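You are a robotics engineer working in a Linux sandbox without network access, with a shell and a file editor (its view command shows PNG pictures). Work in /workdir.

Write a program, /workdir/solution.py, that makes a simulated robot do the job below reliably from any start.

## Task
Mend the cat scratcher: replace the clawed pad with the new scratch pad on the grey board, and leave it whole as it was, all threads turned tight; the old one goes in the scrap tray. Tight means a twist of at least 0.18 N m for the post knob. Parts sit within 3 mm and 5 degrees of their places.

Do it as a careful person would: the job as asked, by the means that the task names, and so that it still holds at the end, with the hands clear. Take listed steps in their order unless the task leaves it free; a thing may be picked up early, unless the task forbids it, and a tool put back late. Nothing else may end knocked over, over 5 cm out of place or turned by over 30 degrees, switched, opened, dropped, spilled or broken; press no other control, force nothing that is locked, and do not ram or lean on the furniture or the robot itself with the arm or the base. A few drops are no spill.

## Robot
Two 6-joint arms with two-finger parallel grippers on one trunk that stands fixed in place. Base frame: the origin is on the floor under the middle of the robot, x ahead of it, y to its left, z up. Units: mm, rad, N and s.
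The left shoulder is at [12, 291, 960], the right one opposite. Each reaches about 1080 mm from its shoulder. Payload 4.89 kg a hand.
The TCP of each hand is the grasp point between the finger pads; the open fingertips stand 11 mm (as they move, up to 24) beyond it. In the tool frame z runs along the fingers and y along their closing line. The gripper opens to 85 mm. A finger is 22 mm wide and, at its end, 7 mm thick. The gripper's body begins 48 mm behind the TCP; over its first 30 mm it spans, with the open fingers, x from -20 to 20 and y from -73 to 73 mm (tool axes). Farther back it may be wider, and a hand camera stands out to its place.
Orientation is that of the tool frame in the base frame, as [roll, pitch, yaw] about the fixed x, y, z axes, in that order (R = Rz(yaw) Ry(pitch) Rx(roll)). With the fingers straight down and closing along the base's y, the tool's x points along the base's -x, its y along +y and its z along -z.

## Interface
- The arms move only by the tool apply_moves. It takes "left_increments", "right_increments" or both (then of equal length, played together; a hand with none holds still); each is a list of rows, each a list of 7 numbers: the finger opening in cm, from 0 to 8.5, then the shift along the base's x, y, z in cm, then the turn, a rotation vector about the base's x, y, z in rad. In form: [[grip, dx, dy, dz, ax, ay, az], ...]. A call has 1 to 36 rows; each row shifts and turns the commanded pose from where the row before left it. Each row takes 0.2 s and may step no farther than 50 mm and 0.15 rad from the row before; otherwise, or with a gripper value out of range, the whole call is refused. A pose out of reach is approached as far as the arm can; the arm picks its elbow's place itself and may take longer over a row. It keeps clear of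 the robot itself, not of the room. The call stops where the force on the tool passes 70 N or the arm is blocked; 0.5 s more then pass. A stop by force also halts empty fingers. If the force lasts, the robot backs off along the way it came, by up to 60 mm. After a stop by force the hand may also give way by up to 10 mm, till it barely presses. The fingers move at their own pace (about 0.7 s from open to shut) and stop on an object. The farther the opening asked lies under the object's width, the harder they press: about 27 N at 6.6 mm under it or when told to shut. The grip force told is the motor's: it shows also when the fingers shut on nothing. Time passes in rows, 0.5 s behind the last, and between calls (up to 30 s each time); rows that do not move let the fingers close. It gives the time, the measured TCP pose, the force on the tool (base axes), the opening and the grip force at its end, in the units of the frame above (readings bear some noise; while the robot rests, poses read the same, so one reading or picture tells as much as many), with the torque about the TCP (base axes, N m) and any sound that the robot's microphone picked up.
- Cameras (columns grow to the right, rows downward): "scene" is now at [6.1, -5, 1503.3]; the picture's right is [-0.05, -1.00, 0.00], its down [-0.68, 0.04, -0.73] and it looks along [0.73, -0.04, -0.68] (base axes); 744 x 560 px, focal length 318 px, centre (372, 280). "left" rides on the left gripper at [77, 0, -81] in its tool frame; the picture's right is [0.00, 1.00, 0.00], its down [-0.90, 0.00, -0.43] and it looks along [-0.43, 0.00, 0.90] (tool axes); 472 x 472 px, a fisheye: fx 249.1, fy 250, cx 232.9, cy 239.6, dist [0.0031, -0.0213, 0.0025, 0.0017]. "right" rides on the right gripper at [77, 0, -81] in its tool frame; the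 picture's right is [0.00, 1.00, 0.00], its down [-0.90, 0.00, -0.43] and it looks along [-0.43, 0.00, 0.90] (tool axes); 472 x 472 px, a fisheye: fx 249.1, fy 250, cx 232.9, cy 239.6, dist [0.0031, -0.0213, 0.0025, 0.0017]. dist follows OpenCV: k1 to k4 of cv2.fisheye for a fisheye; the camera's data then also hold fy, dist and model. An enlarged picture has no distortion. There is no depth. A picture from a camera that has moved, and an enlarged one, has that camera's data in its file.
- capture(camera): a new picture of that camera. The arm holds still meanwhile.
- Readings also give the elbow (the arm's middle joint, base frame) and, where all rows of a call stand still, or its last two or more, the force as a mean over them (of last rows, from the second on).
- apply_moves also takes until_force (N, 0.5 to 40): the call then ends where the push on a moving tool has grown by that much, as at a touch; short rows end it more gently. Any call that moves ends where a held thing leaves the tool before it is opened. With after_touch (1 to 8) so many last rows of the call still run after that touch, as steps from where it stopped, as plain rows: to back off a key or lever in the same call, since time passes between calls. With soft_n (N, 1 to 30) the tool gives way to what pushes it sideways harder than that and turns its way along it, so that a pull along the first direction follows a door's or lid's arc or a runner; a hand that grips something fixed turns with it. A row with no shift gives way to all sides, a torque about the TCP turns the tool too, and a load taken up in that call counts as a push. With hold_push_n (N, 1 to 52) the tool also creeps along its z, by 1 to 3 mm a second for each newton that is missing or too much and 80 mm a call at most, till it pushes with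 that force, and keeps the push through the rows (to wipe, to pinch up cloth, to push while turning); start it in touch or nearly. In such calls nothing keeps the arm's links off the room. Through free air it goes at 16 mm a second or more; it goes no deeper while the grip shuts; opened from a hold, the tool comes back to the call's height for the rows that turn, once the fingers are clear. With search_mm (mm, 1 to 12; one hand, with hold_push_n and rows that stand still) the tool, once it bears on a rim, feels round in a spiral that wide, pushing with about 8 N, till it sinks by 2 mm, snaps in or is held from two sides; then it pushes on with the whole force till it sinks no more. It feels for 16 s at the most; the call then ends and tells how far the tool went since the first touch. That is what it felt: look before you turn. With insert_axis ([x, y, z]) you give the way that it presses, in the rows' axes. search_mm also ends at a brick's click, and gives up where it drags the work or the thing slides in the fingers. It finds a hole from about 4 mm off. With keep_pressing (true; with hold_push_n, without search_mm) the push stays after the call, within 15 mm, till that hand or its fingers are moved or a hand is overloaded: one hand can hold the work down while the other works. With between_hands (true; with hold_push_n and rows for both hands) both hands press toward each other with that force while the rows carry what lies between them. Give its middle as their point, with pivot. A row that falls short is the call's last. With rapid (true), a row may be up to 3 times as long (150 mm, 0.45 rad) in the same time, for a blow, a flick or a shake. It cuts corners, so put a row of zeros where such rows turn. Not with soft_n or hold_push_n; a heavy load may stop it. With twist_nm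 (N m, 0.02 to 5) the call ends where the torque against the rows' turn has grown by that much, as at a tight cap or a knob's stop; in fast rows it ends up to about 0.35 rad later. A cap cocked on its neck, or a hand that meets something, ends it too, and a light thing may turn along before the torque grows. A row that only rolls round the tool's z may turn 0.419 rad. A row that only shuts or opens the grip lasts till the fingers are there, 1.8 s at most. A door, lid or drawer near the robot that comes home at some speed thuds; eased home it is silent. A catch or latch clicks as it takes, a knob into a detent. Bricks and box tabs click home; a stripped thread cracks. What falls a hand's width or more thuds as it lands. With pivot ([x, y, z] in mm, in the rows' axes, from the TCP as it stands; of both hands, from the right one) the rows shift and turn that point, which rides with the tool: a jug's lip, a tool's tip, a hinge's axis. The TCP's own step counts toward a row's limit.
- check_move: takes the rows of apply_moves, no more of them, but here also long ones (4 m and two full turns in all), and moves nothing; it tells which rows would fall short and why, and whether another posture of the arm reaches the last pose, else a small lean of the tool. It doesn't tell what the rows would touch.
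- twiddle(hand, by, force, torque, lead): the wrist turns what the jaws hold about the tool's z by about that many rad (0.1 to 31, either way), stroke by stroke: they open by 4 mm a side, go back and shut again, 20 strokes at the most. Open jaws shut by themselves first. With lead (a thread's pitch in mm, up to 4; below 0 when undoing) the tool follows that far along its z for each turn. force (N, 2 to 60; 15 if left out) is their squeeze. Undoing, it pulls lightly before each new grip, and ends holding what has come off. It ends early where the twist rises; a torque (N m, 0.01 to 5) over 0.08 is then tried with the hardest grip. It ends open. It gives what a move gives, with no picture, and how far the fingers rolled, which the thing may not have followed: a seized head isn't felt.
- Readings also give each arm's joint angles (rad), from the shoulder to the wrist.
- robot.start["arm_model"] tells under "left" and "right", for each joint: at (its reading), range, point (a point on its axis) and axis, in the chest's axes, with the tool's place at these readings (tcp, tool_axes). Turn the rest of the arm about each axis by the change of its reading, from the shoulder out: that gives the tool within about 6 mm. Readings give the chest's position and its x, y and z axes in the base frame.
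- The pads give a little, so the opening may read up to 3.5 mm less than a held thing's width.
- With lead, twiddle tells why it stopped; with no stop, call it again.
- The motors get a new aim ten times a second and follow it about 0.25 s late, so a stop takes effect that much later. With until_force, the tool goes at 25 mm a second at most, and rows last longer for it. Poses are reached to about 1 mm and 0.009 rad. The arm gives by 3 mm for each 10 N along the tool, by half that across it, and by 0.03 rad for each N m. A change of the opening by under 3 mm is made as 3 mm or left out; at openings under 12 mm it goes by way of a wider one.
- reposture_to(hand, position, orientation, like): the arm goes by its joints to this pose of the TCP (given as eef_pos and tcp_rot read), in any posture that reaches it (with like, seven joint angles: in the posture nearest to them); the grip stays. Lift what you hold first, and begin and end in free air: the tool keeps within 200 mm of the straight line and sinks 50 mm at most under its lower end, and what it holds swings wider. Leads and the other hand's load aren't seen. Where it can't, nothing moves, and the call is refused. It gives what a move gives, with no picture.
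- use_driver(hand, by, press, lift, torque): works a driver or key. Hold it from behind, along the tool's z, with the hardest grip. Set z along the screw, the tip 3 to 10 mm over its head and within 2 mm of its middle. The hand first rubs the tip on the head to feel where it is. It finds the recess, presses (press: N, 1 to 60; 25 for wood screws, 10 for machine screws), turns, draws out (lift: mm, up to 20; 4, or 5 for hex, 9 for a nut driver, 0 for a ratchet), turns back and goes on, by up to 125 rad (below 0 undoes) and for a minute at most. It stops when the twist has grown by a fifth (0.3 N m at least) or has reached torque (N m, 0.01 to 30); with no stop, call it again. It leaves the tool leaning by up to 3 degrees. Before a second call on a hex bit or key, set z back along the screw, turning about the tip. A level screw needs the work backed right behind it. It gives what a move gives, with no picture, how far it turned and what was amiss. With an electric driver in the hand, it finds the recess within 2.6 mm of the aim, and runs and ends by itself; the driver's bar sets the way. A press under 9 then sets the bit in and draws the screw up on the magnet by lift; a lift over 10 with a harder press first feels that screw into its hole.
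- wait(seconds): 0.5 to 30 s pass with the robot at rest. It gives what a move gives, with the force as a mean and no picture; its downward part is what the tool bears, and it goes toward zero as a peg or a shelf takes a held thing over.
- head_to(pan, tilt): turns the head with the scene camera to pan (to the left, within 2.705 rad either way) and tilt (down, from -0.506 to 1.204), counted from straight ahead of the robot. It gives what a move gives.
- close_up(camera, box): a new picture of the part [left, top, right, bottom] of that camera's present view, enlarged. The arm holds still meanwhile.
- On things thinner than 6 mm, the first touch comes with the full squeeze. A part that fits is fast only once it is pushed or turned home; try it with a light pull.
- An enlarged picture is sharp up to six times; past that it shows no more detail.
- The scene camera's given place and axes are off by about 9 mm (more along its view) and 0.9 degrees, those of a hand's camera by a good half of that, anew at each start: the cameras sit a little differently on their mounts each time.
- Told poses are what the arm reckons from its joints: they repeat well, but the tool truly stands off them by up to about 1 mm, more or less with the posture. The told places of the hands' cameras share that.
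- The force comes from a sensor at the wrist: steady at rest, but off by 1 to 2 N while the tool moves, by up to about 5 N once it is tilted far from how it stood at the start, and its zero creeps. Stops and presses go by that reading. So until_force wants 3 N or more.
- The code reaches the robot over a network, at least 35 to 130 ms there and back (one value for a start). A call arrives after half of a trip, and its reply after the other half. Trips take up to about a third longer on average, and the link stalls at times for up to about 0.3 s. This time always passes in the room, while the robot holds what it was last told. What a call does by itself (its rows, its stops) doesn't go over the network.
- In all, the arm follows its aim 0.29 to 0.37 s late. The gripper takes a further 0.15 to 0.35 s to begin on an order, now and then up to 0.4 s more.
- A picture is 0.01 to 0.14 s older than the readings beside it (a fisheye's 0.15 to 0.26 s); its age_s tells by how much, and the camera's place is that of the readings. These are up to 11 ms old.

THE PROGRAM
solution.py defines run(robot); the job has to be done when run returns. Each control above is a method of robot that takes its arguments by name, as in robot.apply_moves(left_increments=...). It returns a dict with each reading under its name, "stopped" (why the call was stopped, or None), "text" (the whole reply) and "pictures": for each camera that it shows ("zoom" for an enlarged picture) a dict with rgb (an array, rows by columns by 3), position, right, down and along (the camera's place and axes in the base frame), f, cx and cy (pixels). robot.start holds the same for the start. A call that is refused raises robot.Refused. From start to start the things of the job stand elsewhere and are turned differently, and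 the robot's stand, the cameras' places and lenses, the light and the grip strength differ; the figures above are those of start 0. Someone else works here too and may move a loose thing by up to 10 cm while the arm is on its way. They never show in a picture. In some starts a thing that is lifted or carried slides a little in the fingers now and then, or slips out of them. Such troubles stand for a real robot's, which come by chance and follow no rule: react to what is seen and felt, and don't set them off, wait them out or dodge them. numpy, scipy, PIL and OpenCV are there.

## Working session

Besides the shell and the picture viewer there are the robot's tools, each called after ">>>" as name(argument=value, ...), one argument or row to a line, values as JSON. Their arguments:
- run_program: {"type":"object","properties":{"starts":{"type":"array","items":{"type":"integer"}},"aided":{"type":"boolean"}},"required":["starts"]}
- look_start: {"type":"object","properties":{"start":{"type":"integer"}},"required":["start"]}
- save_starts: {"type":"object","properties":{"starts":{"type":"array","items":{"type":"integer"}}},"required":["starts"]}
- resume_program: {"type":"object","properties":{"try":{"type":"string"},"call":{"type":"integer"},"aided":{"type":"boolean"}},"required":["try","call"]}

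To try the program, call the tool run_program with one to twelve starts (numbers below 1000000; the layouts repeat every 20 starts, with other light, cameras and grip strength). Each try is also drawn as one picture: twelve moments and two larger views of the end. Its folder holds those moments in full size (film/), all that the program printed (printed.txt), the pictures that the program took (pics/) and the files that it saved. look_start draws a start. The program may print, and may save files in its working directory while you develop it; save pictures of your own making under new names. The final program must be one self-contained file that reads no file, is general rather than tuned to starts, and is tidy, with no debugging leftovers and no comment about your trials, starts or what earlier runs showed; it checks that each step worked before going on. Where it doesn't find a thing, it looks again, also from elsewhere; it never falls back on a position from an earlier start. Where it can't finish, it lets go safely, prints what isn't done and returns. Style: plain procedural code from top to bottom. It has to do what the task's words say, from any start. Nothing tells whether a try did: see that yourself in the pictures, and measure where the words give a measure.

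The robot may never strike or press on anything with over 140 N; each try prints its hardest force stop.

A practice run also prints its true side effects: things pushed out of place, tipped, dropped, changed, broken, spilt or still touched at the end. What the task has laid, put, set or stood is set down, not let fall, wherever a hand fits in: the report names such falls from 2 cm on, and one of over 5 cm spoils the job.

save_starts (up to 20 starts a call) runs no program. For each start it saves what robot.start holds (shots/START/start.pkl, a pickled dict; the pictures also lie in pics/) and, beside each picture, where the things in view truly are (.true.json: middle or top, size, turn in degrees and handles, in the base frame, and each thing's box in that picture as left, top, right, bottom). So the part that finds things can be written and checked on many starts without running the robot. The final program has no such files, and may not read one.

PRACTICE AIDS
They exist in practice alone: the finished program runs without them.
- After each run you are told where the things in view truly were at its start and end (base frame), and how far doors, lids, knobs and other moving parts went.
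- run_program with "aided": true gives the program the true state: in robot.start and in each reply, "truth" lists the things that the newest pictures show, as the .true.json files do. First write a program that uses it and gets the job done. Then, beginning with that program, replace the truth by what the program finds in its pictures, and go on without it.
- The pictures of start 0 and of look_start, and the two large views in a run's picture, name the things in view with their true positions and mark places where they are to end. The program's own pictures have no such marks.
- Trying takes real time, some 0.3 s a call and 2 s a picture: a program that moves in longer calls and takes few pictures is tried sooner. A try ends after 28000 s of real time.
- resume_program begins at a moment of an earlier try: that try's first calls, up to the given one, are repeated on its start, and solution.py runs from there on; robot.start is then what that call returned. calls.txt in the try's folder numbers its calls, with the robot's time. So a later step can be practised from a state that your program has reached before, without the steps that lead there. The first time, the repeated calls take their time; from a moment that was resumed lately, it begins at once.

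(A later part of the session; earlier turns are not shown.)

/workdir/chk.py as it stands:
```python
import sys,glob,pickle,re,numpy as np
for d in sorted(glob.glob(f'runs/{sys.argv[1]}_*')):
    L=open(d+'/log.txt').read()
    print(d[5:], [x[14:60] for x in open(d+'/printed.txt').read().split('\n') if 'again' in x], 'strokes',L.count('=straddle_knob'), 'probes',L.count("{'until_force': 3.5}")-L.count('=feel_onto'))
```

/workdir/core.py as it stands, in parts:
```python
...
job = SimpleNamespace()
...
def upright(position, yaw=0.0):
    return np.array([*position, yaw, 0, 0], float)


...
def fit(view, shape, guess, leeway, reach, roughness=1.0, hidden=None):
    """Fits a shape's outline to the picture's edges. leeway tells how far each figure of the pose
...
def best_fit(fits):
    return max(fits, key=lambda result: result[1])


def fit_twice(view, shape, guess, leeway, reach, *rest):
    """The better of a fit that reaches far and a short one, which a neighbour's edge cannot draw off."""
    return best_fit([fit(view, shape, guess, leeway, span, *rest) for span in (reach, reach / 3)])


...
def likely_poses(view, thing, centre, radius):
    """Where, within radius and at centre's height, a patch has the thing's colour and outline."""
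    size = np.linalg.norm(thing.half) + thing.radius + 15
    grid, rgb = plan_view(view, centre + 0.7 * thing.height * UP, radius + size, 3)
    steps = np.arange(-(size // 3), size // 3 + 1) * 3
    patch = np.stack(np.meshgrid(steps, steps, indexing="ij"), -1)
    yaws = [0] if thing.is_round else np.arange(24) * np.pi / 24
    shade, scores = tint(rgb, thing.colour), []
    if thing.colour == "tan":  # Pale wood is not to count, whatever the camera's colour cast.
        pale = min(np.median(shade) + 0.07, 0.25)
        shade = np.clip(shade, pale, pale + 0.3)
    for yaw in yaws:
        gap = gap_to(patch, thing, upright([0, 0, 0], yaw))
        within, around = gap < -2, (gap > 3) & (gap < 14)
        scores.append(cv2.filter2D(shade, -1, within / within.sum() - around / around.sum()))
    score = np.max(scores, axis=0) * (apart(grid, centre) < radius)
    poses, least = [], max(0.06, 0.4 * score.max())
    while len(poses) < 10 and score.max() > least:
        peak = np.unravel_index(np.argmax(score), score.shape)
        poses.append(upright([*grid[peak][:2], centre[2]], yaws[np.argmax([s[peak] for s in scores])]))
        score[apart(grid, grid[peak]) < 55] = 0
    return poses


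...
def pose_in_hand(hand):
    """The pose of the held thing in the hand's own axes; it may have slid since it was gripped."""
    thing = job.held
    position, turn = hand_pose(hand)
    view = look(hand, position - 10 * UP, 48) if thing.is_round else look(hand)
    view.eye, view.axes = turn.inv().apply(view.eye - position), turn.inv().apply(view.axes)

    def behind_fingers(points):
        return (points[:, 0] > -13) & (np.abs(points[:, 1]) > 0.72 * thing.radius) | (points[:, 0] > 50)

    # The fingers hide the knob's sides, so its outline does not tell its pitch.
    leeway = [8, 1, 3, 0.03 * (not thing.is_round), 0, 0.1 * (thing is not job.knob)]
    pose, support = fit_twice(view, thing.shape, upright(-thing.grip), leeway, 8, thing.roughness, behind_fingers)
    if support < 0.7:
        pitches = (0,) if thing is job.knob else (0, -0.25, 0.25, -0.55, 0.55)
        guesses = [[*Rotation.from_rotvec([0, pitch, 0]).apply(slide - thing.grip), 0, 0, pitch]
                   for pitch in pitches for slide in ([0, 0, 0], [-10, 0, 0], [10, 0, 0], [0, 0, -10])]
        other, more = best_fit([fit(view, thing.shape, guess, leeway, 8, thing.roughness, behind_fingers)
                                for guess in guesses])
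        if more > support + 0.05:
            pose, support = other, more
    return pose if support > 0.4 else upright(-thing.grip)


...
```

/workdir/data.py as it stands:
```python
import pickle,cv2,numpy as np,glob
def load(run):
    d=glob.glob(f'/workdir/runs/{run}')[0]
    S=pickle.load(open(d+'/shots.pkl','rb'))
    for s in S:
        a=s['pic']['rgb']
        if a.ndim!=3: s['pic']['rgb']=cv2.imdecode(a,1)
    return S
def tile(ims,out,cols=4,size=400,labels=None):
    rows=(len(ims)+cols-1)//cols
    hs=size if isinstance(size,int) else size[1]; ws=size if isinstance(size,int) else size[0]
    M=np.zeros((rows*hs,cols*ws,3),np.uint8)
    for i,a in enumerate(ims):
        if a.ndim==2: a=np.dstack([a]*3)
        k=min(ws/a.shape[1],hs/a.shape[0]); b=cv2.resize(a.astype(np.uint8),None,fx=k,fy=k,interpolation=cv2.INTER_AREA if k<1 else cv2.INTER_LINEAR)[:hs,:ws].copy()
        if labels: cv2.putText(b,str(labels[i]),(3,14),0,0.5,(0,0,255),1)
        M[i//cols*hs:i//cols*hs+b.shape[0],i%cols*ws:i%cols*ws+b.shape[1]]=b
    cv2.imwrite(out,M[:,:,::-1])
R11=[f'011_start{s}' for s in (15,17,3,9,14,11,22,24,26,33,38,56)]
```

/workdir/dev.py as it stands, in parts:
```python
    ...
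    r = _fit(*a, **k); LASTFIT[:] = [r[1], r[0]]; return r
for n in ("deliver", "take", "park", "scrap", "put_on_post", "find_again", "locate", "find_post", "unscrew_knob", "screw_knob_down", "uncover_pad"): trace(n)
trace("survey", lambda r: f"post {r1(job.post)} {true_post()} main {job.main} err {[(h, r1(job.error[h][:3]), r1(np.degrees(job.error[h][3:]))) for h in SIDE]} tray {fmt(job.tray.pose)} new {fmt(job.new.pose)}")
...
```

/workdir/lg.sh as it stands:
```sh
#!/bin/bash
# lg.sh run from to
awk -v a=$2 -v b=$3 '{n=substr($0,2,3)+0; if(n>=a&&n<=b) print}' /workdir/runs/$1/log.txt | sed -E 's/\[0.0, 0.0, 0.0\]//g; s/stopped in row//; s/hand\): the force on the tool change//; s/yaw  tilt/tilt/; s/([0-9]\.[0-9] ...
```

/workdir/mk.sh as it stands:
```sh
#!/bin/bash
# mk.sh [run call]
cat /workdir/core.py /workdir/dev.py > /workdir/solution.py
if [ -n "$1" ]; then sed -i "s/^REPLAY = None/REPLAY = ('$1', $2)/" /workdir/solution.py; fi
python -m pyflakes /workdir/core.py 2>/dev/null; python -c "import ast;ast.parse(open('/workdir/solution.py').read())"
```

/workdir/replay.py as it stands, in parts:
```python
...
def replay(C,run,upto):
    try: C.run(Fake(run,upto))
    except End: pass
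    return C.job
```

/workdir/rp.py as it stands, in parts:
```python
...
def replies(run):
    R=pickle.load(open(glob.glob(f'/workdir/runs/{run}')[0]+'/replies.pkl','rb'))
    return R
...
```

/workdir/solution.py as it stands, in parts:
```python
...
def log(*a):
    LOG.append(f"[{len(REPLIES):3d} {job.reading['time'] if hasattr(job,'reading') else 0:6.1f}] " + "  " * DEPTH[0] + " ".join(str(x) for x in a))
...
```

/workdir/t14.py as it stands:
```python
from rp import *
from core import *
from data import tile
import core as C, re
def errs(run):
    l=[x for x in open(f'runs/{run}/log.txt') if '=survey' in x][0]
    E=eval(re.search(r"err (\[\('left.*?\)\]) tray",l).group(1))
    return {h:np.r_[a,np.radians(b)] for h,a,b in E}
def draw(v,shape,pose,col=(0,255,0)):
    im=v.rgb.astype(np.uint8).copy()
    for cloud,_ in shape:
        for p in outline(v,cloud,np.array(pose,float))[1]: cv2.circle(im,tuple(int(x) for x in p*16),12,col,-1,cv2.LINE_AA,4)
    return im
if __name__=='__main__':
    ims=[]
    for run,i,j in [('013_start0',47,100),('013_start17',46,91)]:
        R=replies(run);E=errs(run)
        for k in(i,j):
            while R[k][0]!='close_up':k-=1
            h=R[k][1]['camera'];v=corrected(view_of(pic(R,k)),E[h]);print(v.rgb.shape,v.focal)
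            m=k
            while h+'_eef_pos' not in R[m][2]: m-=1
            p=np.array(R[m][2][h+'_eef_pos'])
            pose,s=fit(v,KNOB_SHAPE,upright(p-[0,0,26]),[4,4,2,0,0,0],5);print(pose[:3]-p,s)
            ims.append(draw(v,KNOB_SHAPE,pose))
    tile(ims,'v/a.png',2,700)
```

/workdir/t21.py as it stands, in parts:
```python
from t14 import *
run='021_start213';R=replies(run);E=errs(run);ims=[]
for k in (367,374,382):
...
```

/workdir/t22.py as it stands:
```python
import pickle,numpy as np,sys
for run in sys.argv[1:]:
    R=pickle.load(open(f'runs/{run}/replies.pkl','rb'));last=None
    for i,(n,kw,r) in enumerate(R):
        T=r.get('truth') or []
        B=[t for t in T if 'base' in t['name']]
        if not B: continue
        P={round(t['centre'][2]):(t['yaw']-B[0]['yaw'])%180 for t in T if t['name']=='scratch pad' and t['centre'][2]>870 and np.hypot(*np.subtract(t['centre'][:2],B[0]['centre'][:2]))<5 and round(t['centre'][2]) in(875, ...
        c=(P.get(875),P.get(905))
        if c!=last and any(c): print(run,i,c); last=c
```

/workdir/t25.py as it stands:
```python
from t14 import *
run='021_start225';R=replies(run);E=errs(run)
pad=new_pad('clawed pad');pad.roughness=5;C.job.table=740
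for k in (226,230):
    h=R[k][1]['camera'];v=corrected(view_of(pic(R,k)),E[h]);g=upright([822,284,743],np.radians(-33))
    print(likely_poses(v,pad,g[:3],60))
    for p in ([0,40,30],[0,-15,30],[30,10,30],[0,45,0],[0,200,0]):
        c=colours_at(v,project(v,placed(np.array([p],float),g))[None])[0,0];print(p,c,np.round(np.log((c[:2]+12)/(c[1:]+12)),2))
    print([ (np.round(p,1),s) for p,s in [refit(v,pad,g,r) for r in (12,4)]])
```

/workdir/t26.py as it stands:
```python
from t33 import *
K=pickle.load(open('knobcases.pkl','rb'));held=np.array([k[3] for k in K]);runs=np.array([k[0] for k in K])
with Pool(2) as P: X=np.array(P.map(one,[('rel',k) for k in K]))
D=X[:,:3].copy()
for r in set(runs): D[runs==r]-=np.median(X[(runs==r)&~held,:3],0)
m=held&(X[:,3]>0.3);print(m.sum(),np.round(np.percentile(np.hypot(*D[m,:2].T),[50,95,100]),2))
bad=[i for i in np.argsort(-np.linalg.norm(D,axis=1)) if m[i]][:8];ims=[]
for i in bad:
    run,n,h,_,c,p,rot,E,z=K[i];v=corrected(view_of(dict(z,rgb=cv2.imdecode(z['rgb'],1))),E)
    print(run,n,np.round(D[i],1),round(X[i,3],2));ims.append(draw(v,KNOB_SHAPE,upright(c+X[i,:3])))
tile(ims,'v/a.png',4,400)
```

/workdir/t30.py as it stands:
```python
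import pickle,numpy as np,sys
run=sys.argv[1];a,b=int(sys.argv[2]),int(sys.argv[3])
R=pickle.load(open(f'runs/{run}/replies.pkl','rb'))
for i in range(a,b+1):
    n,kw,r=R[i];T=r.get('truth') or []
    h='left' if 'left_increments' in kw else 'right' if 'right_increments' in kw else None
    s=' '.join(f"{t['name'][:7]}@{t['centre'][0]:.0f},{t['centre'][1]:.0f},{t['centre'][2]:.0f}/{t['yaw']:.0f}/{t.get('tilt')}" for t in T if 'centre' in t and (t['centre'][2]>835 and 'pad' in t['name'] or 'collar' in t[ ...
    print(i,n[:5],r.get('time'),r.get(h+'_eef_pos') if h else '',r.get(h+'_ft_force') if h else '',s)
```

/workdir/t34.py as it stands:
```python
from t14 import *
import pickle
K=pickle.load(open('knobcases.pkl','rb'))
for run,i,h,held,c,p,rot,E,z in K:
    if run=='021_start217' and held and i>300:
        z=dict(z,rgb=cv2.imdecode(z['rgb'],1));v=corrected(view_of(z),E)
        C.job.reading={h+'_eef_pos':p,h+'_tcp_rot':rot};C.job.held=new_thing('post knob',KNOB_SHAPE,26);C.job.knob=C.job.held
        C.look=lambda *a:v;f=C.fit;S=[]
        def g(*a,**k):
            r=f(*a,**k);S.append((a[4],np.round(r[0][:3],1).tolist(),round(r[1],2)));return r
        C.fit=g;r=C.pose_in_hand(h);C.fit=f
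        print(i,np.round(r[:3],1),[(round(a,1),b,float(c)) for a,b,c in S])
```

```bash
cd /workdir && sed -i 's/(np.abs(points\[:, 1\]) > 0.72 \* thing.radius)/(np.abs(points[:, 1]) > thing.radius - 9)/' core.py && cp core.py core_tmp.py && python - <<'E'
s=open('core.py').read()
a='''    pose, support = fit_twice(view, thing.shape, upright(-thing.grip), leeway, 8, thing.roughness, behind_fingers)
'''
b=a+'''    if thing is job.knob:  # Nor does it tell its height well, so that stays as gripped unless it clearly is not.
        steady, less = fit_twice(view, thing.shape, upright(-thing.grip), [4, 1, 0, 0, 0, 0], 4, 1.5, behind_fingers)
        pose, support = best_fit([(pose, support), (steady, less + 0.12)])
'''
assert a in s
open('core.py','w').write(s.replace(a,b))
E
OMP_NUM_THREADS=1 python t34.py | grep -v "0.0), (2.7" && OMP_NUM_THREADS=1 timeout 500 python t26.py
```

```text
323 [ -0.2   0.3 -26. ] [(8, [-0.2, 0.3, -26.1], 0.93), (2.7, [-0.2, 0.3, -26.1], 0.93), (4, [-0.2, 0.3, -26.0], 0.98), (1.3, [-0.2, 0.3, -26.0], 0.98)]
325 [ -0.   -0.2 -26. ] [(8, [-1.4, -0.3, -23.4], 0.75), (2.7, [-1.4, -0.3, -23.4], 0.74), (4, [-0.0, -0.2, -26.0], 0.91), (1.3, [-0.0, -0.2, -26.0], 0.91)]
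360 [ -0.1   0.2 -26. ] [(8, [-0.3, 0.2, -25.8], 0.98), (2.7, [-0.3, 0.2, -25.8], 0.98), (4, [-0.1, 0.2, -26.0], 1.0), (1.3, [-0.1, 0.2, -26.0], 1.0)]
362 [ -0.1   0.3 -26. ] [(8, [-1.0, 0.2, -24.3], 0.72), (2.7, [-0.0, 0.3, -26.1], 0.89), (4, [-0.1, 0.3, -26.0], 0.89), (1.3, [-0.1, 0.3, -26.0], 0.89)]
397 [  0.1   0.  -26. ] [(8, [-0.4, 0.0, -25.4], 1.0), (2.7, [-0.4, 0.0, -25.4], 1.0), (4, [0.1, 0.0, -26.0], 1.0), (1.3, [0.1, 0.0, -26.0], 1.0)]
399 [ -0.1   0.2 -26. ] [(8, [-3.1, 0.1, -20.8], 0.74), (2.7, [-2.7, 0.1, -21.4], 0.72), (4, [-0.1, 0.2, -26.0], 0.89), (1.3, [-0.1, 0.2, -26.0], 0.89)]
433 [ -0.5  -0.2 -26. ] [(8, [-0.7, -0.2, -25.8], 0.96), (2.7, [-0.7, -0.2, -25.8], 0.96), (4, [-0.5, -0.2, -26.0], 0.98), (1.3, [-0.5, -0.2, -26.0], 0.98)]
455 [ -0.2   0.2 -26. ] [(8, [-0.7, 0.1, -25.3], 0.91), (2.7, [-0.7, 0.1, -25.3], 0.93), (4, [-0.2, 0.2, -26.0], 0.98), (1.3, [-0.2, 0.2, -26.0], 0.95)]
457 [ -0.1  -0.2 -26. ] [(8, [-0.4, -0.2, -25.6], 0.89), (2.7, [-0.4, -0.2, -25.6], 0.89), (4, [-0.1, -0.2, -26.0], 0.89), (1.3, [-0.1, -0.2, -26.0], 0.89)]
494 [ -0.6   0.1 -26. ] [(8, [-1.1, 0.0, -25.3], 0.96), (2.7, [-1.1, 0.0, -25.3], 0.96), (4, [-0.6, 0.1, -26.0], 0.98), (1.3, [-0.6, 0.1, -26.0], 0.98)]
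496 [ -0.7   0.3 -26. ] [(8, [-0.8, 0.2, -25.8], 0.89), (2.7, [-0.8, 0.3, -25.8], 0.89), (4, [-0.7, 0.3, -26.0], 0.89), (1.3, [-0.7, 0.3, -26.0], 0.89)]
111 [0.75 1.95 2.21]
019_start204 317 [ 0.7  0.5 -3. ] 0.91
019_start201 358 [-0.7 -0.  -3. ] 0.9
017_start109 345 [-0.4  0.3 -3. ] 0.95
021_start219 325 [-0.1 -0.6 -3. ] 0.93
021_start231 343 [-0.   0.5 -3. ] 0.91
017_start109 347 [-0.3  0.6 -2.9] 0.85
017_start118 409 [-0.7  0.4 -2.8] 0.91
019_start211 338 [ 0.6 -0.4 -2.7] 0.98
```

```bash
cd /workdir && python - <<'E'
s=open('core.py').read()
a=s[s.index("    # The fingers hide the knob's sides, so its outline does not tell its pitch."):s.index("    if support < 0.7:\n        pitches")]
b='''    # The fingers hide the knob's sides, so its outline does not tell its pitch, and its height badly.
    as_gripped = upright(-thing.grip)
    leeway = [8, 1, 3, 0.03 * (not thing.is_round), 0, 0.1 * (thing is not job.knob)]
    pose, support = fit_twice(view, thing.shape, as_gripped, leeway, 8, thing.roughness, behind_fingers)
    if thing is job.knob:
        level, borne_out = fit(view, thing.shape, as_gripped, [4, 1, 0, 0, 0, 0], 4, 1.5, behind_fingers)
        pose = level if borne_out > support - 0.12 else pose
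'''
s=s.replace(a,b).replace("    return pose if support > 0.4 else upright(-thing.grip)\n","    return pose if support > 0.4 else as_gripped\n")
s=s.replace("        pose = level if borne_out > support - 0.12 else pose\n","        if borne_out > support - 0.12:\n            pose, support = level, borne_out\n")
open('core.py','w').write(s)
E
sed -n '/^def pose_in_hand/,/^def hand_pose_for/p' core.py; OMP_NUM_THREADS=1 python t25.py 2>&1 | grep -v "^\[[0-9]" | cut -c1-200; cat t20.py t18.py
```

```text
def pose_in_hand(hand):
    """The pose of the held thing in the hand's own axes; it may have slid since it was gripped."""
    thing = job.held
    position, turn = hand_pose(hand)
    view = look(hand, position - 10 * UP, 48) if thing.is_round else look(hand)
    view.eye, view.axes = turn.inv().apply(view.eye - position), turn.inv().apply(view.axes)

    def behind_fingers(points):
        return (points[:, 0] > -13) & (np.abs(points[:, 1]) > thing.radius - 9) | (points[:, 0] > 50)

    # The fingers hide the knob's sides, so its outline does not tell its pitch, and its height badly.
    as_gripped = upright(-thing.grip)
    leeway = [8, 1, 3, 0.03 * (not thing.is_round), 0, 0.1 * (thing is not job.knob)]
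    pose, support = fit_twice(view, thing.shape, as_gripped, leeway, 8, thing.roughness, behind_fingers)
    if thing is job.knob:
        level, borne_out = fit(view, thing.shape, as_gripped, [4, 1, 0, 0, 0, 0], 4, 1.5, behind_fingers)
        if borne_out > support - 0.12:
            pose, support = level, borne_out
    if support < 0.7:
        pitches = (0,) if thing is job.knob else (0, -0.25, 0.25, -0.55, 0.55)
        guesses = [[*Rotation.from_rotvec([0, pitch, 0]).apply(slide - thing.grip), 0, 0, pitch]
                   for pitch in pitches for slide in ([0, 0, 0], [-10, 0, 0], [10, 0, 0], [0, 0, -10])]
        other, more = best_fit([fit(view, thing.shape, guess, leeway, 8, thing.roughness, behind_fingers)
                                for guess in guesses])
        if more > support + 0.05:
            pose, support = other, more
    return pose if support > 0.4 else as_gripped


def hand_pose_for(goal, yaw, in_hand):
[array([825.02569802, 281.02569802, 743.        ,   2.61799388,
         0.        ,   0.        ]), array([777.02569802, 308.02569802, 743.        ,   2.61799388,
         0.        ,   0.        ])]
Traceback (most recent call last):
  File "/workdir/t25.py", line 9, in <module>
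    print([ (np.round(p,1),s) for p,s in [refit(v,pad,g,r) for r in (12,4)]])
                                          ~~~~~^^^^^^^^^^^
TypeError: refit() takes 3 positional arguments but 4 were given
import core as C, numpy as np, cv2, pickle
from data import tile
ims=[]
for k in range(20):
    vars(C.job).clear(); vars(C.job).update(pickle.load(open(f'v/job{k}.pkl','rb'))); job=C.job
    tr=C.new_thing("scrap tray", C.TRAY_SHAPE, roughness=5); tr.pose=job.tray.pose; job.tray=tr; job.things[2]=tr
    th=C.new_pad('pad'); job.kept_free=[]
    im=np.dstack([np.clip(job.room*5+60*(job.room>0),0,200)]*2+[0*job.room]).astype(np.uint8)
    both=np.all([C.apart(job.grid,C.shoulder(h))<866 for h in C.SIDE],axis=0); im[both,2]=120
    sp=C.choose_spot(th,C.SIDE); print(k,None if sp is None else (np.round(sp[:2]).tolist(),round(np.degrees(sp[3]))),end='; ')
    if sp is not None: im[np.abs(C.gap_to(job.grid,th,sp))<2.5]=(255,0,0)
    for t in (job.tray,job.new):
        if t.pose is not None: im[np.abs(C.gap_to(job.grid,t,t.pose))<2.5]=255
    job.kept_free=[sp] if sp is not None and min(C.spare_reach(h,np.r_[job.post[:2],job.clear]) for h in C.SIDE)<30 else []
    for t in (job.knob,job.collar,th):
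        t.on_post=False; t.pose=C.choose_spot(t,[job.main]); job.things.append(t)
        if t.pose is None: print('NOSPOT',t.name)
        else: im[np.abs(C.gap_to(job.grid,t,t.pose))<2.5]=(255,0,255)
    im[np.abs(C.apart(job.grid,job.post)-105)<2.5]=255
    im=im[::-1,::-1][125:285,5:345]; im=im.copy(); cv2.putText(im,str(k),(3,15),0,.5,(255,255,255)); ims.append(im)
cv2.imwrite('v/a.png',np.vstack([np.hstack(ims[i:i+4]) for i in range(0,20,4)])[...,::-1])
import core as C, numpy as np, cv2, glob, re
from replay import *
from multiprocessing import Pool
runs={int(r.split('start')[1])%20:r.split('/')[1] for r in sorted(glob.glob('runs/01[346]_*')) if '=survey' in open(r+'/log.txt').read()}
def one(k):
    run=runs[k]; n=int([l for l in open(f'runs/{run}/log.txt') if '=survey' in l][0][1:4])
    job=replay(C,run,n-1)
    import pickle
    pickle.dump({a:b for a,b in vars(job).items() if a not in('robot',)},open(f'v/job{k}.pkl','wb'))
if __name__=='__main__': Pool(2).map(one,sorted(runs))
```

```bash
cd /workdir && sed -i 's/pale = min(np.median(shade) + 0.07, 0.25)/pale = np.clip(np.median(shade) + 0.07, 0.1, 0.25)/' core.py && cat replay.py && sed -i 's/"screw_knob_down", "uncover_pad"): trace(n)/"screw_knob_down", "uncover_pad"): trace(n)\ntrace("lowest_askew", lambda r, pads: f"{r} wanted {[round(np.degrees(p.yaw) % 180, 1) for p in pads]}")/' dev.py && OMP_NUM_THREADS=1 timeout 500 python - <<'E'
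import core as C
from replay import *
job=replay(C,'021_start213',288)
print(job.post,job.collar.pose)
E
head -3 runs/021_start213/calls.txt; wc -l runs/021_start213/calls.txt
```

```text
import importlib,pickle,cv2,numpy as np
class End(Exception): pass
def unpack(r):
    r=dict(r); r["pictures"]={k:dict(p,rgb=cv2.imdecode(p["rgb"],1)) for k,p in r["pictures"].items()}; return r
class Fake:
    class Refused(Exception): pass
    def __init__(s,run,upto):
        s.R=pickle.load(open(f'/workdir/runs/{run}/replies.pkl','rb')); s.n=0; s.upto=upto; s.start=unpack(s.R[0][2])
    def __getattr__(s,name):
        def call(**kw):
            s.n+=1
            if s.n>s.upto: raise End
            assert s.R[s.n][0]==name,(s.n,name,s.R[s.n][0])
            return unpack(s.R[s.n][2])
        return call
def replay(C,run,upto):
    try: C.run(Fake(run,upto))
    except End: pass
    return C.job
Trying again: the fingers missed the knob.
1 3.4 s apply_moves
2 6.7 s apply_moves
3 7.8 s head_to
404 runs/021_start213/calls.txtTraceback (most recent call last):
  File "<stdin>", line 3, in <module>
  File "/workdir/replay.py", line 17, in replay
    try: C.run(Fake(run,upto))
         ~~~~~^^^^^^^^^^^^^^^^
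  File "/workdir/core.py", line 1218, in run
    mend()
    ~~~~^^
  File "/workdir/core.py", line 1182, in mend
    with_retries(unscrew_knob)
    ~~~~~~~~~~~~^^^^^^^^^^^^^^
  File "/workdir/core.py", line 1148, in with_retries
    return step(*arguments)
  File "/workdir/core.py", line 1066, in unscrew_knob
    rise = straddle_knob(hand, easy_yaw(hand, job.post) - ROLL_RANGE)
  File "/workdir/core.py", line 1008, in straddle_knob
    view = look(hand, knob.pose[:3] + 15 * UP, 42)
  File "/workdir/core.py", line 443, in look
    picture = job.robot.close_up(camera=camera, box=box)["pictures"]["zoom"]
              ~~~~~~~~~~~~~~~~~~^^^^^^^^^^^^^^^^^^^^^^^^
  File "/workdir/replay.py", line 13, in call
    assert s.R[s.n][0]==name,(s.n,name,s.R[s.n][0])
           ^^^^^^^^^^^^^^^^^
AssertionError: (55, 'close_up', 'apply_moves')
```

```bash
cd /workdir && ./mk.sh && cat >> solution.py <<'E'

_askew, FORCED = lowest_askew, []
def lowest_askew(pads):
    r = _askew(pads)
    if not FORCED:
        FORCED.append(1)
        r = int(job.robot.start["left_eef_pos"][0] * 10) % 2
        log("FORCED", r)
    return r
E
python -c "import ast;ast.parse(open('/workdir/solution.py').read())"
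```

```text
(no output)
```

>>> run_program(
  starts=[213,216,217,225],
  aided=true,
)

```text
start 213: the program ran to its end; ended at 948 s after 573 calls; force stops 0; side effects: none; picture: runs/022_start213/film.png
truly, at the start (base frame, mm): scratcher base middle [774.0, 64.0, 844.0], turned -78.0 degrees; scratch pad middle [774.0, 64.0, 785.0], turned -138.0 degrees; scratch pad middle [774.0, 64.0, 815.0], turned -48.0 degrees; scratch pad middle [774.0, 64.0, 845.0], turned -138.0 degrees; scratch pad middle [810.0, -249.0, 761.0], turned -18.0 degrees; scratch pad middle [774.0, 64.0, 905.0], turned -148.0 degrees; post collar middle [774.0, 64.0, 927.0], turned -78.0 degrees; post knob middle [774.0, 64.0, 949.0], turned -78.0 degrees; clawed pad middle [774.0, 64.0, 875.0], turned -58.0 degrees; scrap top [763.0, 310.0, 744.0], turned -69.0 degrees; scrap tray middle [763.0, 310.0, 757.0], turned -69.0 degrees
truly, at the end (base frame, mm): scratcher base middle [777.0, 67.0, 844.0], turned -81.0 degrees; scratch pad middle [777.0, 67.0, 785.0], turned -141.0 degrees; scratch pad middle [777.0, 67.0, 815.0], turned -51.0 degrees; scratch pad middle [777.0, 66.0, 845.0], turned -143.0 degrees; scratch pad middle [777.0, 66.0, 875.0], turned -61.0 degrees; scratch pad middle [777.0, 67.0, 905.0], turned -153.0 degrees; post collar middle [777.0, 67.0, 927.0], turned -84.0 degrees; post knob middle [777.0, 67.0, 949.0], turned 87.0 degrees; clawed pad middle [765.0, 308.0, 759.0], turned 20.0 degrees; scrap top [763.0, 310.0, 744.0], turned -69.0 degrees
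The new pad has turned out of its place.
The scratcher is mended.
calls 573 sim 948.2 real 3299

start 216: the program ran to its end; ended at 988 s after 579 calls; force stops 0; side effects: none; picture: runs/022_start216/film.png
truly, at the start (base frame, mm): scratcher base middle [765.0, 17.0, 844.0], turned -114.0 degrees; scratch pad middle [765.0, 17.0, 785.0], turned -174.0 degrees; scratch pad middle [765.0, 17.0, 815.0], turned -84.0 degrees; scratch pad middle [765.0, 17.0, 845.0], turned -174.0 degrees; scratch pad middle [780.0, -274.0, 761.0], turned -9.0 degrees; scratch pad middle [765.0, 17.0, 905.0], turned 176.0 degrees; post collar middle [765.0, 17.0, 927.0], turned -114.0 degrees; post knob middle [765.0, 17.0, 949.0], turned -114.0 degrees; clawed pad middle [765.0, 17.0, 875.0], turned -94.0 degrees; scrap top [787.0, 329.0, 744.0], turned -114.0 degrees
truly, at the end (base frame, mm): scratcher base middle [765.0, 18.0, 844.0], turned -115.0 degrees; scratch pad middle [765.0, 18.0, 785.0], turned -175.0 degrees; scratch pad middle [765.0, 18.0, 815.0], turned -85.0 degrees; scratch pad middle [765.0, 18.0, 845.0], turned -175.0 degrees; scratch pad middle [765.0, 17.0, 875.0], turned 86.0 degrees; scratch pad middle [765.0, 19.0, 905.0], turned -4.0 degrees; post collar middle [765.0, 19.0, 927.0], turned -100.0 degrees; post knob middle [765.0, 18.0, 949.0], turned 47.0 degrees; clawed pad middle [785.0, 330.0, 759.0], turned -25.0 degrees; scrap top [787.0, 329.0, 744.0], turned -114.0 degrees
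truly, parts that move: gift box left front ear turns from 90 (shut) to 0 (open) degrees: -0 at the start, -0 to -0 on the way, -0 at the end
The new pad has turned out of its place.
Trying again: the fingers did not get round the good pad.
The scratcher is mended.
calls 579 sim 987.8 real 3398

start 217: the program ran to its end; ended at 870 s after 555 calls; force stops 0; side effects: none; picture: runs/022_start217/film.png
truly, at the start (base frame, mm): scratcher base middle [774.0, -3.0, 844.0], turned -72.0 degrees; scratch pad middle [774.0, -3.0, 785.0], turned -132.0 degrees; scratch pad middle [774.0, -3.0, 815.0], turned -42.0 degrees; scratch pad middle [774.0, -3.0, 845.0], turned -132.0 degrees; scratch pad middle [673.0, -278.0, 761.0], turned 172.0 degrees; scratch pad middle [774.0, -3.0, 905.0], turned -142.0 degrees; post collar middle [774.0, -3.0, 927.0], turned -72.0 degrees; post knob middle [774.0, -3.0, 949.0], turned -72.0 degrees; clawed pad middle [774.0, -3.0, 875.0], turned -52.0 degrees; scrap top [739.0, 321.0, 744.0], turned -94.0 degrees
truly, at the end (base frame, mm): scratcher base middle [772.0, -4.0, 844.0], turned -73.0 degrees; scratch pad middle [772.0, -4.0, 785.0], turned -133.0 degrees; scratch pad middle [772.0, -4.0, 815.0], turned -43.0 degrees; scratch pad middle [772.0, -4.0, 845.0], turned -133.0 degrees; scratch pad middle [773.0, -5.0, 875.0], turned 125.0 degrees; scratch pad middle [773.0, -4.0, 905.0], turned -143.0 degrees; post collar middle [772.0, -4.0, 927.0], turned -72.0 degrees; post knob middle [772.0, -4.0, 949.0], turned 145.0 degrees; clawed pad middle [738.0, 321.0, 759.0], turned 175.0 degrees; scrap top [739.0, 321.0, 744.0], turned -94.0 degrees
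truly, parts that move: gift box left front ear turns from 90 (shut) to 0 (open) degrees: -0 at the start, -0 to -0 on the way, -0 at the end; gift box front wall turns from 90 (shut) to 0 (open) degrees: -0 at the start, -0 to -0 on the way, -0 at the end
The good pad has turned out of its place.
Trying again: the good pad sits askew.
Trying again: the fingers did not get round the post knob.
The scratcher is mended.
calls 555 sim 870.2 real 3002

start 225: the program ran to its end; ended at 966 s after 589 calls; force stops 0; side effects: none; picture: runs/022_start225/film.png
truly, at the start (base frame, mm): scratcher base middle [839.0, -136.0, 844.0], turned -87.0 degrees; scratch pad middle [839.0, -136.0, 785.0], turned -147.0 degrees; scratch pad middle [839.0, -136.0, 815.0], turned -57.0 degrees; scratch pad middle [839.0, -136.0, 845.0], turned -147.0 degrees; scratch pad middle [731.0, -379.0, 761.0], turned -135.0 degrees; scratch pad middle [839.0, -136.0, 905.0], turned -157.0 degrees; post collar middle [839.0, -136.0, 927.0], turned -87.0 degrees; post knob middle [839.0, -136.0, 949.0], turned -87.0 degrees; clawed pad middle [839.0, -136.0, 875.0], turned -67.0 degrees; scrap top [825.0, 287.0, 744.0], turned -125.0 degrees
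truly, at the end (base frame, mm): scratcher base middle [839.0, -136.0, 844.0], turned -87.0 degrees; scratch pad middle [838.0, -136.0, 785.0], turned -147.0 degrees; scratch pad middle [838.0, -136.0, 815.0], turned -57.0 degrees; scratch pad middle [838.0, -136.0, 845.0], turned -147.0 degrees; scratch pad middle [838.0, -135.0, 875.0], turned 114.0 degrees; scratch pad middle [839.0, -137.0, 905.0], turned -159.0 degrees; post collar middle [839.0, -137.0, 927.0], turned -95.0 degrees; post knob middle [839.0, -136.0, 949.0], turned 150.0 degrees; clawed pad middle [824.0, 284.0, 759.0], turned -34.0 degrees; scrap top [825.0, 287.0, 744.0], turned -125.0 degrees
truly, parts that move: gift box left front ear turns from 90 (shut) to 0 (open) degrees: -0 at the start, -0 to -0 on the way, -0 at the end; gift box front wall turns from 90 (shut) to 0 (open) degrees: -0 at the start, -0 to -0 on the way, -0 at the end
The new pad has turned out of its place.
Trying again: the post knob left the fingers.
The scratcher is mended.
calls 589 sim 965.7 real 3211
```

```bash
cd /workdir && python chk.py 022 && grep -h "lowest_askew\|FORCED\|=twist_tight" runs/022_*/log.txt | grep -v "\] *lowest_askew" | cut -c1-220; python t22.py 022_start213 022_start216 022_start217 022_start225
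```

```text
022_start213 [] strokes 16 probes 8
022_start216 ['the fingers did not get round the good pad.'] strokes 16 probes 7
022_start217 ['the good pad sits askew.', 'the fingers did not get round the post knob.'] strokes 15 probes 8
022_start225 ['the post knob left the fingers.'] strokes 15 probes 9
[316  525.8] =lowest_askew None wanted [np.float64(122.5), np.float64(31.7)]
[316  525.8] FORCED 0
[447  738.2] =lowest_askew None wanted [np.float64(122.5), np.float64(31.7)]
[571  941.4]   =twist_tight (True, [0.07, 0.05, 0.08, 0.1, 0.1, 0.14, 0.13, 0.19, 0.16, 0.17, 0.24, 0.27, 0.29, 0.27, 0.37, 0.41], '| err [1.1, -0.4] base yaw -81.0')
[314  533.9] =lowest_askew None wanted [np.float64(86.1), np.float64(175.6)]
[314  533.9] FORCED 0
[461  777.4] =lowest_askew None wanted [np.float64(86.1), np.float64(175.6)]
[577  980.7]   =twist_tight (True, [0.05, 0.03, 0.03, 0.05, 0.05, 0.06, 0.08, 0.1, 0.11, 0.12, 0.13, 0.18, 0.2, 0.22, 0.18, 0.29, 0.35], '| err [0.5, -0.1] base yaw -115.0')
[312  496.6] =lowest_askew None wanted [np.float64(127.6), np.float64(38.3)]
[312  496.6] FORCED 1
[425  657.3] =lowest_askew None wanted [np.float64(127.6), np.float64(38.3)]
[553  862.9]   =twist_tight (True, [0.05, 0.08, 0.09, 0.13, 0.15, 0.16, 0.17, 0.16, 0.2, 0.24, 0.24, 0.21, 0.28, 0.32, 0.32], '| err [-1.1, -0.4] base yaw -73.0')
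[328  546.5] =lowest_askew None wanted [np.float64(113.7), np.float64(22.9)]
[328  546.5] FORCED 0
[463  755.0] =lowest_askew None wanted [np.float64(113.7), np.float64(22.9)]
[587  958.1]   =twist_tight (True, [0.14, 0.13, 0.13, -0.04, 0.15, 0.14, 0.16, 0.22, 0.34, 0.35], '| err [0.5, -0.3] base yaw -87.0')
022_start213 0 (None, 110.0)
022_start213 244 (21.0, None)
022_start213 276 (21.0, 110.0)
022_start213 346 (20.0, 109.0)
022_start213 347 (20.0, None)
022_start213 366 (21.0, None)
022_start213 409 (21.0, 110.0)
022_start213 505 (21.0, 109.0)
022_start213 516 (20.0, 109.0)
022_start213 567 (20.0, 108.0)
022_start216 0 (None, 110.0)
022_start216 246 (20.0, None)
022_start216 275 (20.0, 110.0)
022_start216 346 (20.0, None)
022_start216 423 (20.0, 110.0)
022_start216 547 (21.0, 111.0)
022_start216 551 (20.0, 110.0)
022_start216 557 (21.0, 111.0)
022_start217 0 (None, 110.0)
022_start217 168 (None, 111.0)
022_start217 242 (20.0, None)
022_start217 270 (20.0, 110.0)
022_start217 342 (20.0, None)
022_start217 355 (20.0, 111.0)
022_start217 357 (19.0, 113.0)
022_start217 373 (19.0, None)
022_start217 385 (19.0, 110.0)
022_start217 387 (19.0, 111.0)
022_start217 528 (19.0, 110.0)
022_start217 529 (18.0, 110.0)
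022_start225 0 (None, 110.0)
022_start225 253 (21.0, None)
022_start225 284 (21.0, 110.0)
022_start225 358 (21.0, None)
022_start225 423 (21.0, 110.0)
022_start225 501 (21.0, 108.0)
```

```bash
cd /workdir && grep -n '!!' runs/022_*/log.txt | cut -c1-170
```

```text
runs/022_start216/log.txt:231:[396  677.3]     !! take Retry the fingers did not get round the good pad
runs/022_start217/log.txt:204:[362  572.2]     !! put_on_post Retry the good pad sits askew
runs/022_start217/log.txt:256:[434  670.5]     !! take Retry the fingers did not get round the post knob
runs/022_start225/log.txt:280:[476  774.9]     !! put_on_post Retry the post knob left the fingers
```

```bash
cd /workdir && ./lg.sh 022_start216 386 402 170; echo; ./lg.sh 022_start217 425 440 170; echo; ./lg.sh 022_start225 463 484 170; python t30.py 022_start225 470 477 | cut -c1-75; python - <<'E'
import pickle
R=pickle.load(open('/workdir/runs/022_start225/replies.pkl','rb'))
for i in range(468,482):
    print(i,[(t['centre'],t.get('tilt')) for t in R[i][2].get('truth') or [] if 'knob' in t['name']],end='; ')
E
```

```text
[386 660.4] =sight_stud True [765.4, 17.6, 932.7] support 0.97 | err [0.4, 0.6] base yaw -114.0
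[387 660.4] =fit_on_post new pad [764.9, 17.8, 858.7] [86.3, 0.0, 0.0] support 0.75 | err [-0.1, 0.8, -1.3] yaw 0.3 tilt 0 (scratch pad)
[387 660.4] =fit_on_post pad [765.3, 17.8, 828.7] [185.3, 0.0, 0.0] support 0.60 | err [0.3, 0.8, -1.3] yaw 0.3 tilt 0 (scratch pad)
[387 660.4] deliver good pad put_on_post <lambda>
[387 660.4] =choose_hand left grip 35.0
[387 660.4] take left good pad
[390 669.0] =seek True good pad [646.1, 200.8, 737.8] [89.8, 0.3, -0.4] merit 0.88 | err [1.1, -0.2, -2.2] yaw -0.2 tilt 0 (scratch pad)
[394 673.6] mv l {'until_force': 6} STOP 8 (left d [646.7, 235.9, 784.0] F [0.5, 0.7, 1.7] Mz -0.01 w 72.4
[396 677.3] !! take Retry the fingers did not get round the good pad
[396 677.3] find_again good pad
[397 680.9] locate good pad
[400 686.0] =seek True good pad [631.7, 173.7, 735.9] [90.5, -0.8, -6.4] merit 0.91 | err [1.7, -1.3, -4.1] yaw -0.5 tilt 0 (scratch pad)
[400 686.0] =choose_hand left grip 0.0
[400 686.0] take left good pad

[425 657.3] =fit_on_post good pad [773.1, -2.4, 889.9] [38.7, 0.0, 0.0] support 0.76 | err [-0.9, 0.6, -0.1] yaw -0.3 tilt 0 (scratch pad)
[425 657.3] =fit_on_post pad [772.7, -3.1, 859.9] [127.0, 0.0, 0.0] support 0.61 | err [-1.3, -0.1, -0.1] yaw 0.0 tilt 0 (scratch pad)
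[425 657.3] =lowest_askew None wanted [np.float64(127.6), np.float64(38.3)]
[425 657.3] deliver post knob put_on_post <lambda>
[425 657.3] =choose_hand left grip 0.0
[425 657.3] take left post knob
[428 662.4] =seek True post knob [684.8, 140.8, 739.4] [0.0, 0.4, 0.3] merit 0.97 | err [-1.2, 0.8, -0.2] tilt 0 (post knob)
[432 666.6] mv l {'until_force': 6} [684.6, 140.8, 765.6] F [0.1, -0.3, -0.2] Mz 0.01 w 55.9
[434 670.5] !! take Retry the fingers did not get round the post knob
[434 670.5] find_again post knob
[435 674.1] locate post knob
[437 675.3] =seek True post knob [740.3, 144.2, 738.2] [0.0, -0.1, 0.0] merit 0.94 | err [-1.7, 0.2, -1.4] tilt 0 (post knob)
[437 675.3] =choose_hand left grip 0.0
[437 675.3] take left post knob
[440 679.4] =seek True post knob [740.6, 144.1, 739.2] [0.0, 0.4, 0.0] merit 0.93 | err [-1.4, 0.1, -0.5] tilt 0 (post knob)

[463 755.0] =fit_on_post good pad [839.0, -136.2, 889.3] [23.0, 0.0, 0.0] support 0.54 | err [1.0, -1.2, -0.7] yaw 0.0 tilt 0 (scratch pad)
[463 755.0] =fit_on_post pad [838.3, -136.5, 859.3] [113.9, 0.0, 0.0] support 0.76 | err [0.3, -1.5, -0.7] yaw -0.1 tilt 0 (scratch pad)
[463 755.0] =lowest_askew None wanted [np.float64(113.7), np.float64(22.9)]
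[463 755.0] deliver post knob put_on_post <lambda>
[463 755.0] =choose_hand right grip 0.0
[463 755.0] take right post knob
[466 760.1] =seek True post knob [670.3, -117.7, 738.4] [0.0, -0.4, 0.4] merit 0.88 | err [0.3, -0.7, -1.2] tilt 0 (post knob)
[470 764.5] mv r {'until_force': 6} [670.7, -117.5, 764.3] F [0.8, 0.4, 0.4] Mz 0.04 w 56.4
[473 770.5] =set_fingers 32.46 w 37.6 gf 20.3 F [0.6, 0.1, 0.5] at [670.6, -117.5, 764.2] lastfit 0.95 [670.5, -117.4, 739.2] [0.0, -0.4, 0.4]
[474 772.4] put_on_post right
[475 772.4] TEXT heard: thud
[475 772.4] mv r {} STOP 5 (right hand): the held thing left the tool; [670.2, -117.3, 962.0] F [0.4, 0.5, -0.1] Mz 0.01 w 32.4
[476 774.9] !! put_on_post Retry the post knob left the fingers
[476 774.9] find_again post knob
[477 776.4] locate post knob
[479 778.4] =seek True post knob [669.2, -113.5, 733.3] [0.0, 0.1, -0.2] merit 1.00 | err [0.2, -0.5, -6.3] tilt 0 (post knob)
[479 778.4] =choose_hand right grip 0.0
[479 778.4] take right post knob
[481 780.5] =seek True post knob [669.5, -113.6, 738.5] [0.0, -0.2, 0.4] merit 0.84 | err [0.5, -0.6, -1.1] tilt 0 (post knob)
[483 782.0] mv r {'until_force': 6} [669.7, -113.9, 765.0] F [0.4, 0.5, 0.9] Mz 0.02 w 56.0
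470 apply 768.4 [670.6, -117.5, 764.3] [0.7, 0.2, 0.6] scratch@838,-136,845
471 captu None   scratch@838,-136,845/-147/0 scratch@838,-135,875/114/0 scr
472 apply 770.5 [670.6, -117.5, 764.2] [0.6, 0.1, 0.5] scratch@838,-136,845
473 apply 772.4 [670.4, -117.0, 814.4] [0.3, 0.7, 0.4] scratch@838,-136,845
474 apply 773.9 [670.2, -117.3, 962.0] [0.4, 0.5, -0.1] scratch@838,-136,84
475 wait 774.9   scratch@838,-136,845/-147/0 scratch@838,-135,875/114/0 scr
476 apply 776.4 [670.1, -117.2, 997.7] [0.9, 0.9, 0.7] scratch@838,-136,845
477 apply 778.4 [670.1, -117.3, 996.7] [1.1, 0.8, 0.5] scratch@838,-136,845
468 [([670.0, -117.0, 755.0], 0)]; 469 [([670.0, -117.0, 755.0], 0)]; 470 [([670.0, -117.0, 755.0], 0)]; 471 [([670.0, -117.0, 755.0], 0)]; 472 [([670.0, -117.0, 756.0], 0)]; 473 [([670.0, -117.0, 806.0], 0)]; 474 [([669.0, -113.0, 755.0], 0)]; 475 [([669.0, -113.0, 755.0], 0)]; 476 [([669.0, -113.0, 755.0], 0)]; 477 [([669.0, -113.0, 755.0], 0)]; 478 [([669.0, -113.0, 755.0], 0)]; 479 [([669.0, -113.0, 755.0], 0)]; 480 [([669.0, -113.0, 755.0], 0)]; 481 [([669.0, -113.0, 755.0], 0)]; 
```

```bash
cd /workdir && cat > t35.py <<'E'
import glob,pickle,numpy as np
n=0
for d in sorted(glob.glob('runs/0[12]*_*')):
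    try: L=open(d+'/log.txt').read().split('\n')
    except: continue
    n+=1;seen=set()
    for k,l in enumerate(L):
        if 'Retry' in l and 'left the fingers' in l and '!!' in l:
            i=int(l[1:4])
            if i in seen: continue
            seen.add(i)
            R=pickle.load(open(d+'/replies.pkl','rb'))
            P=[(j,np.round(R[j][2][h+'_eef_pos']).astype(int).tolist()) for j in range(i-4,i) for h in('left','right') if h+'_increments' in R[j][1]]
            dl=[x[13:].strip()[:34] for x in L[:k] if '] deliver' in x or '] unscrew' in x][-1]
            print(d[5:],dl,P)
print(n)
E
python t35.py
```

```text
014_start5 deliver good pad park [(149, [871, -123, 999]), (150, [871, -124, 999]), (151, [740, 118, 998])]
016_start120 deliver new pad put_on_post <lambd [(280, [828, -325, 772]), (281, [827, -325, 822]), (282, [828, -325, 999])]
019_start208 deliver collar put_on_post <lambda [(291, [735, -428, 763]), (292, [735, -428, 814]), (293, [735, -428, 999])]
021_start214 deliver new pad put_on_post <lambd [(220, [826, -270, 772]), (221, [826, -270, 820])]
022_start225 deliver post knob put_on_post <lam [(472, [671, -118, 764]), (473, [670, -117, 814]), (474, [670, -117, 962])]
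77
```

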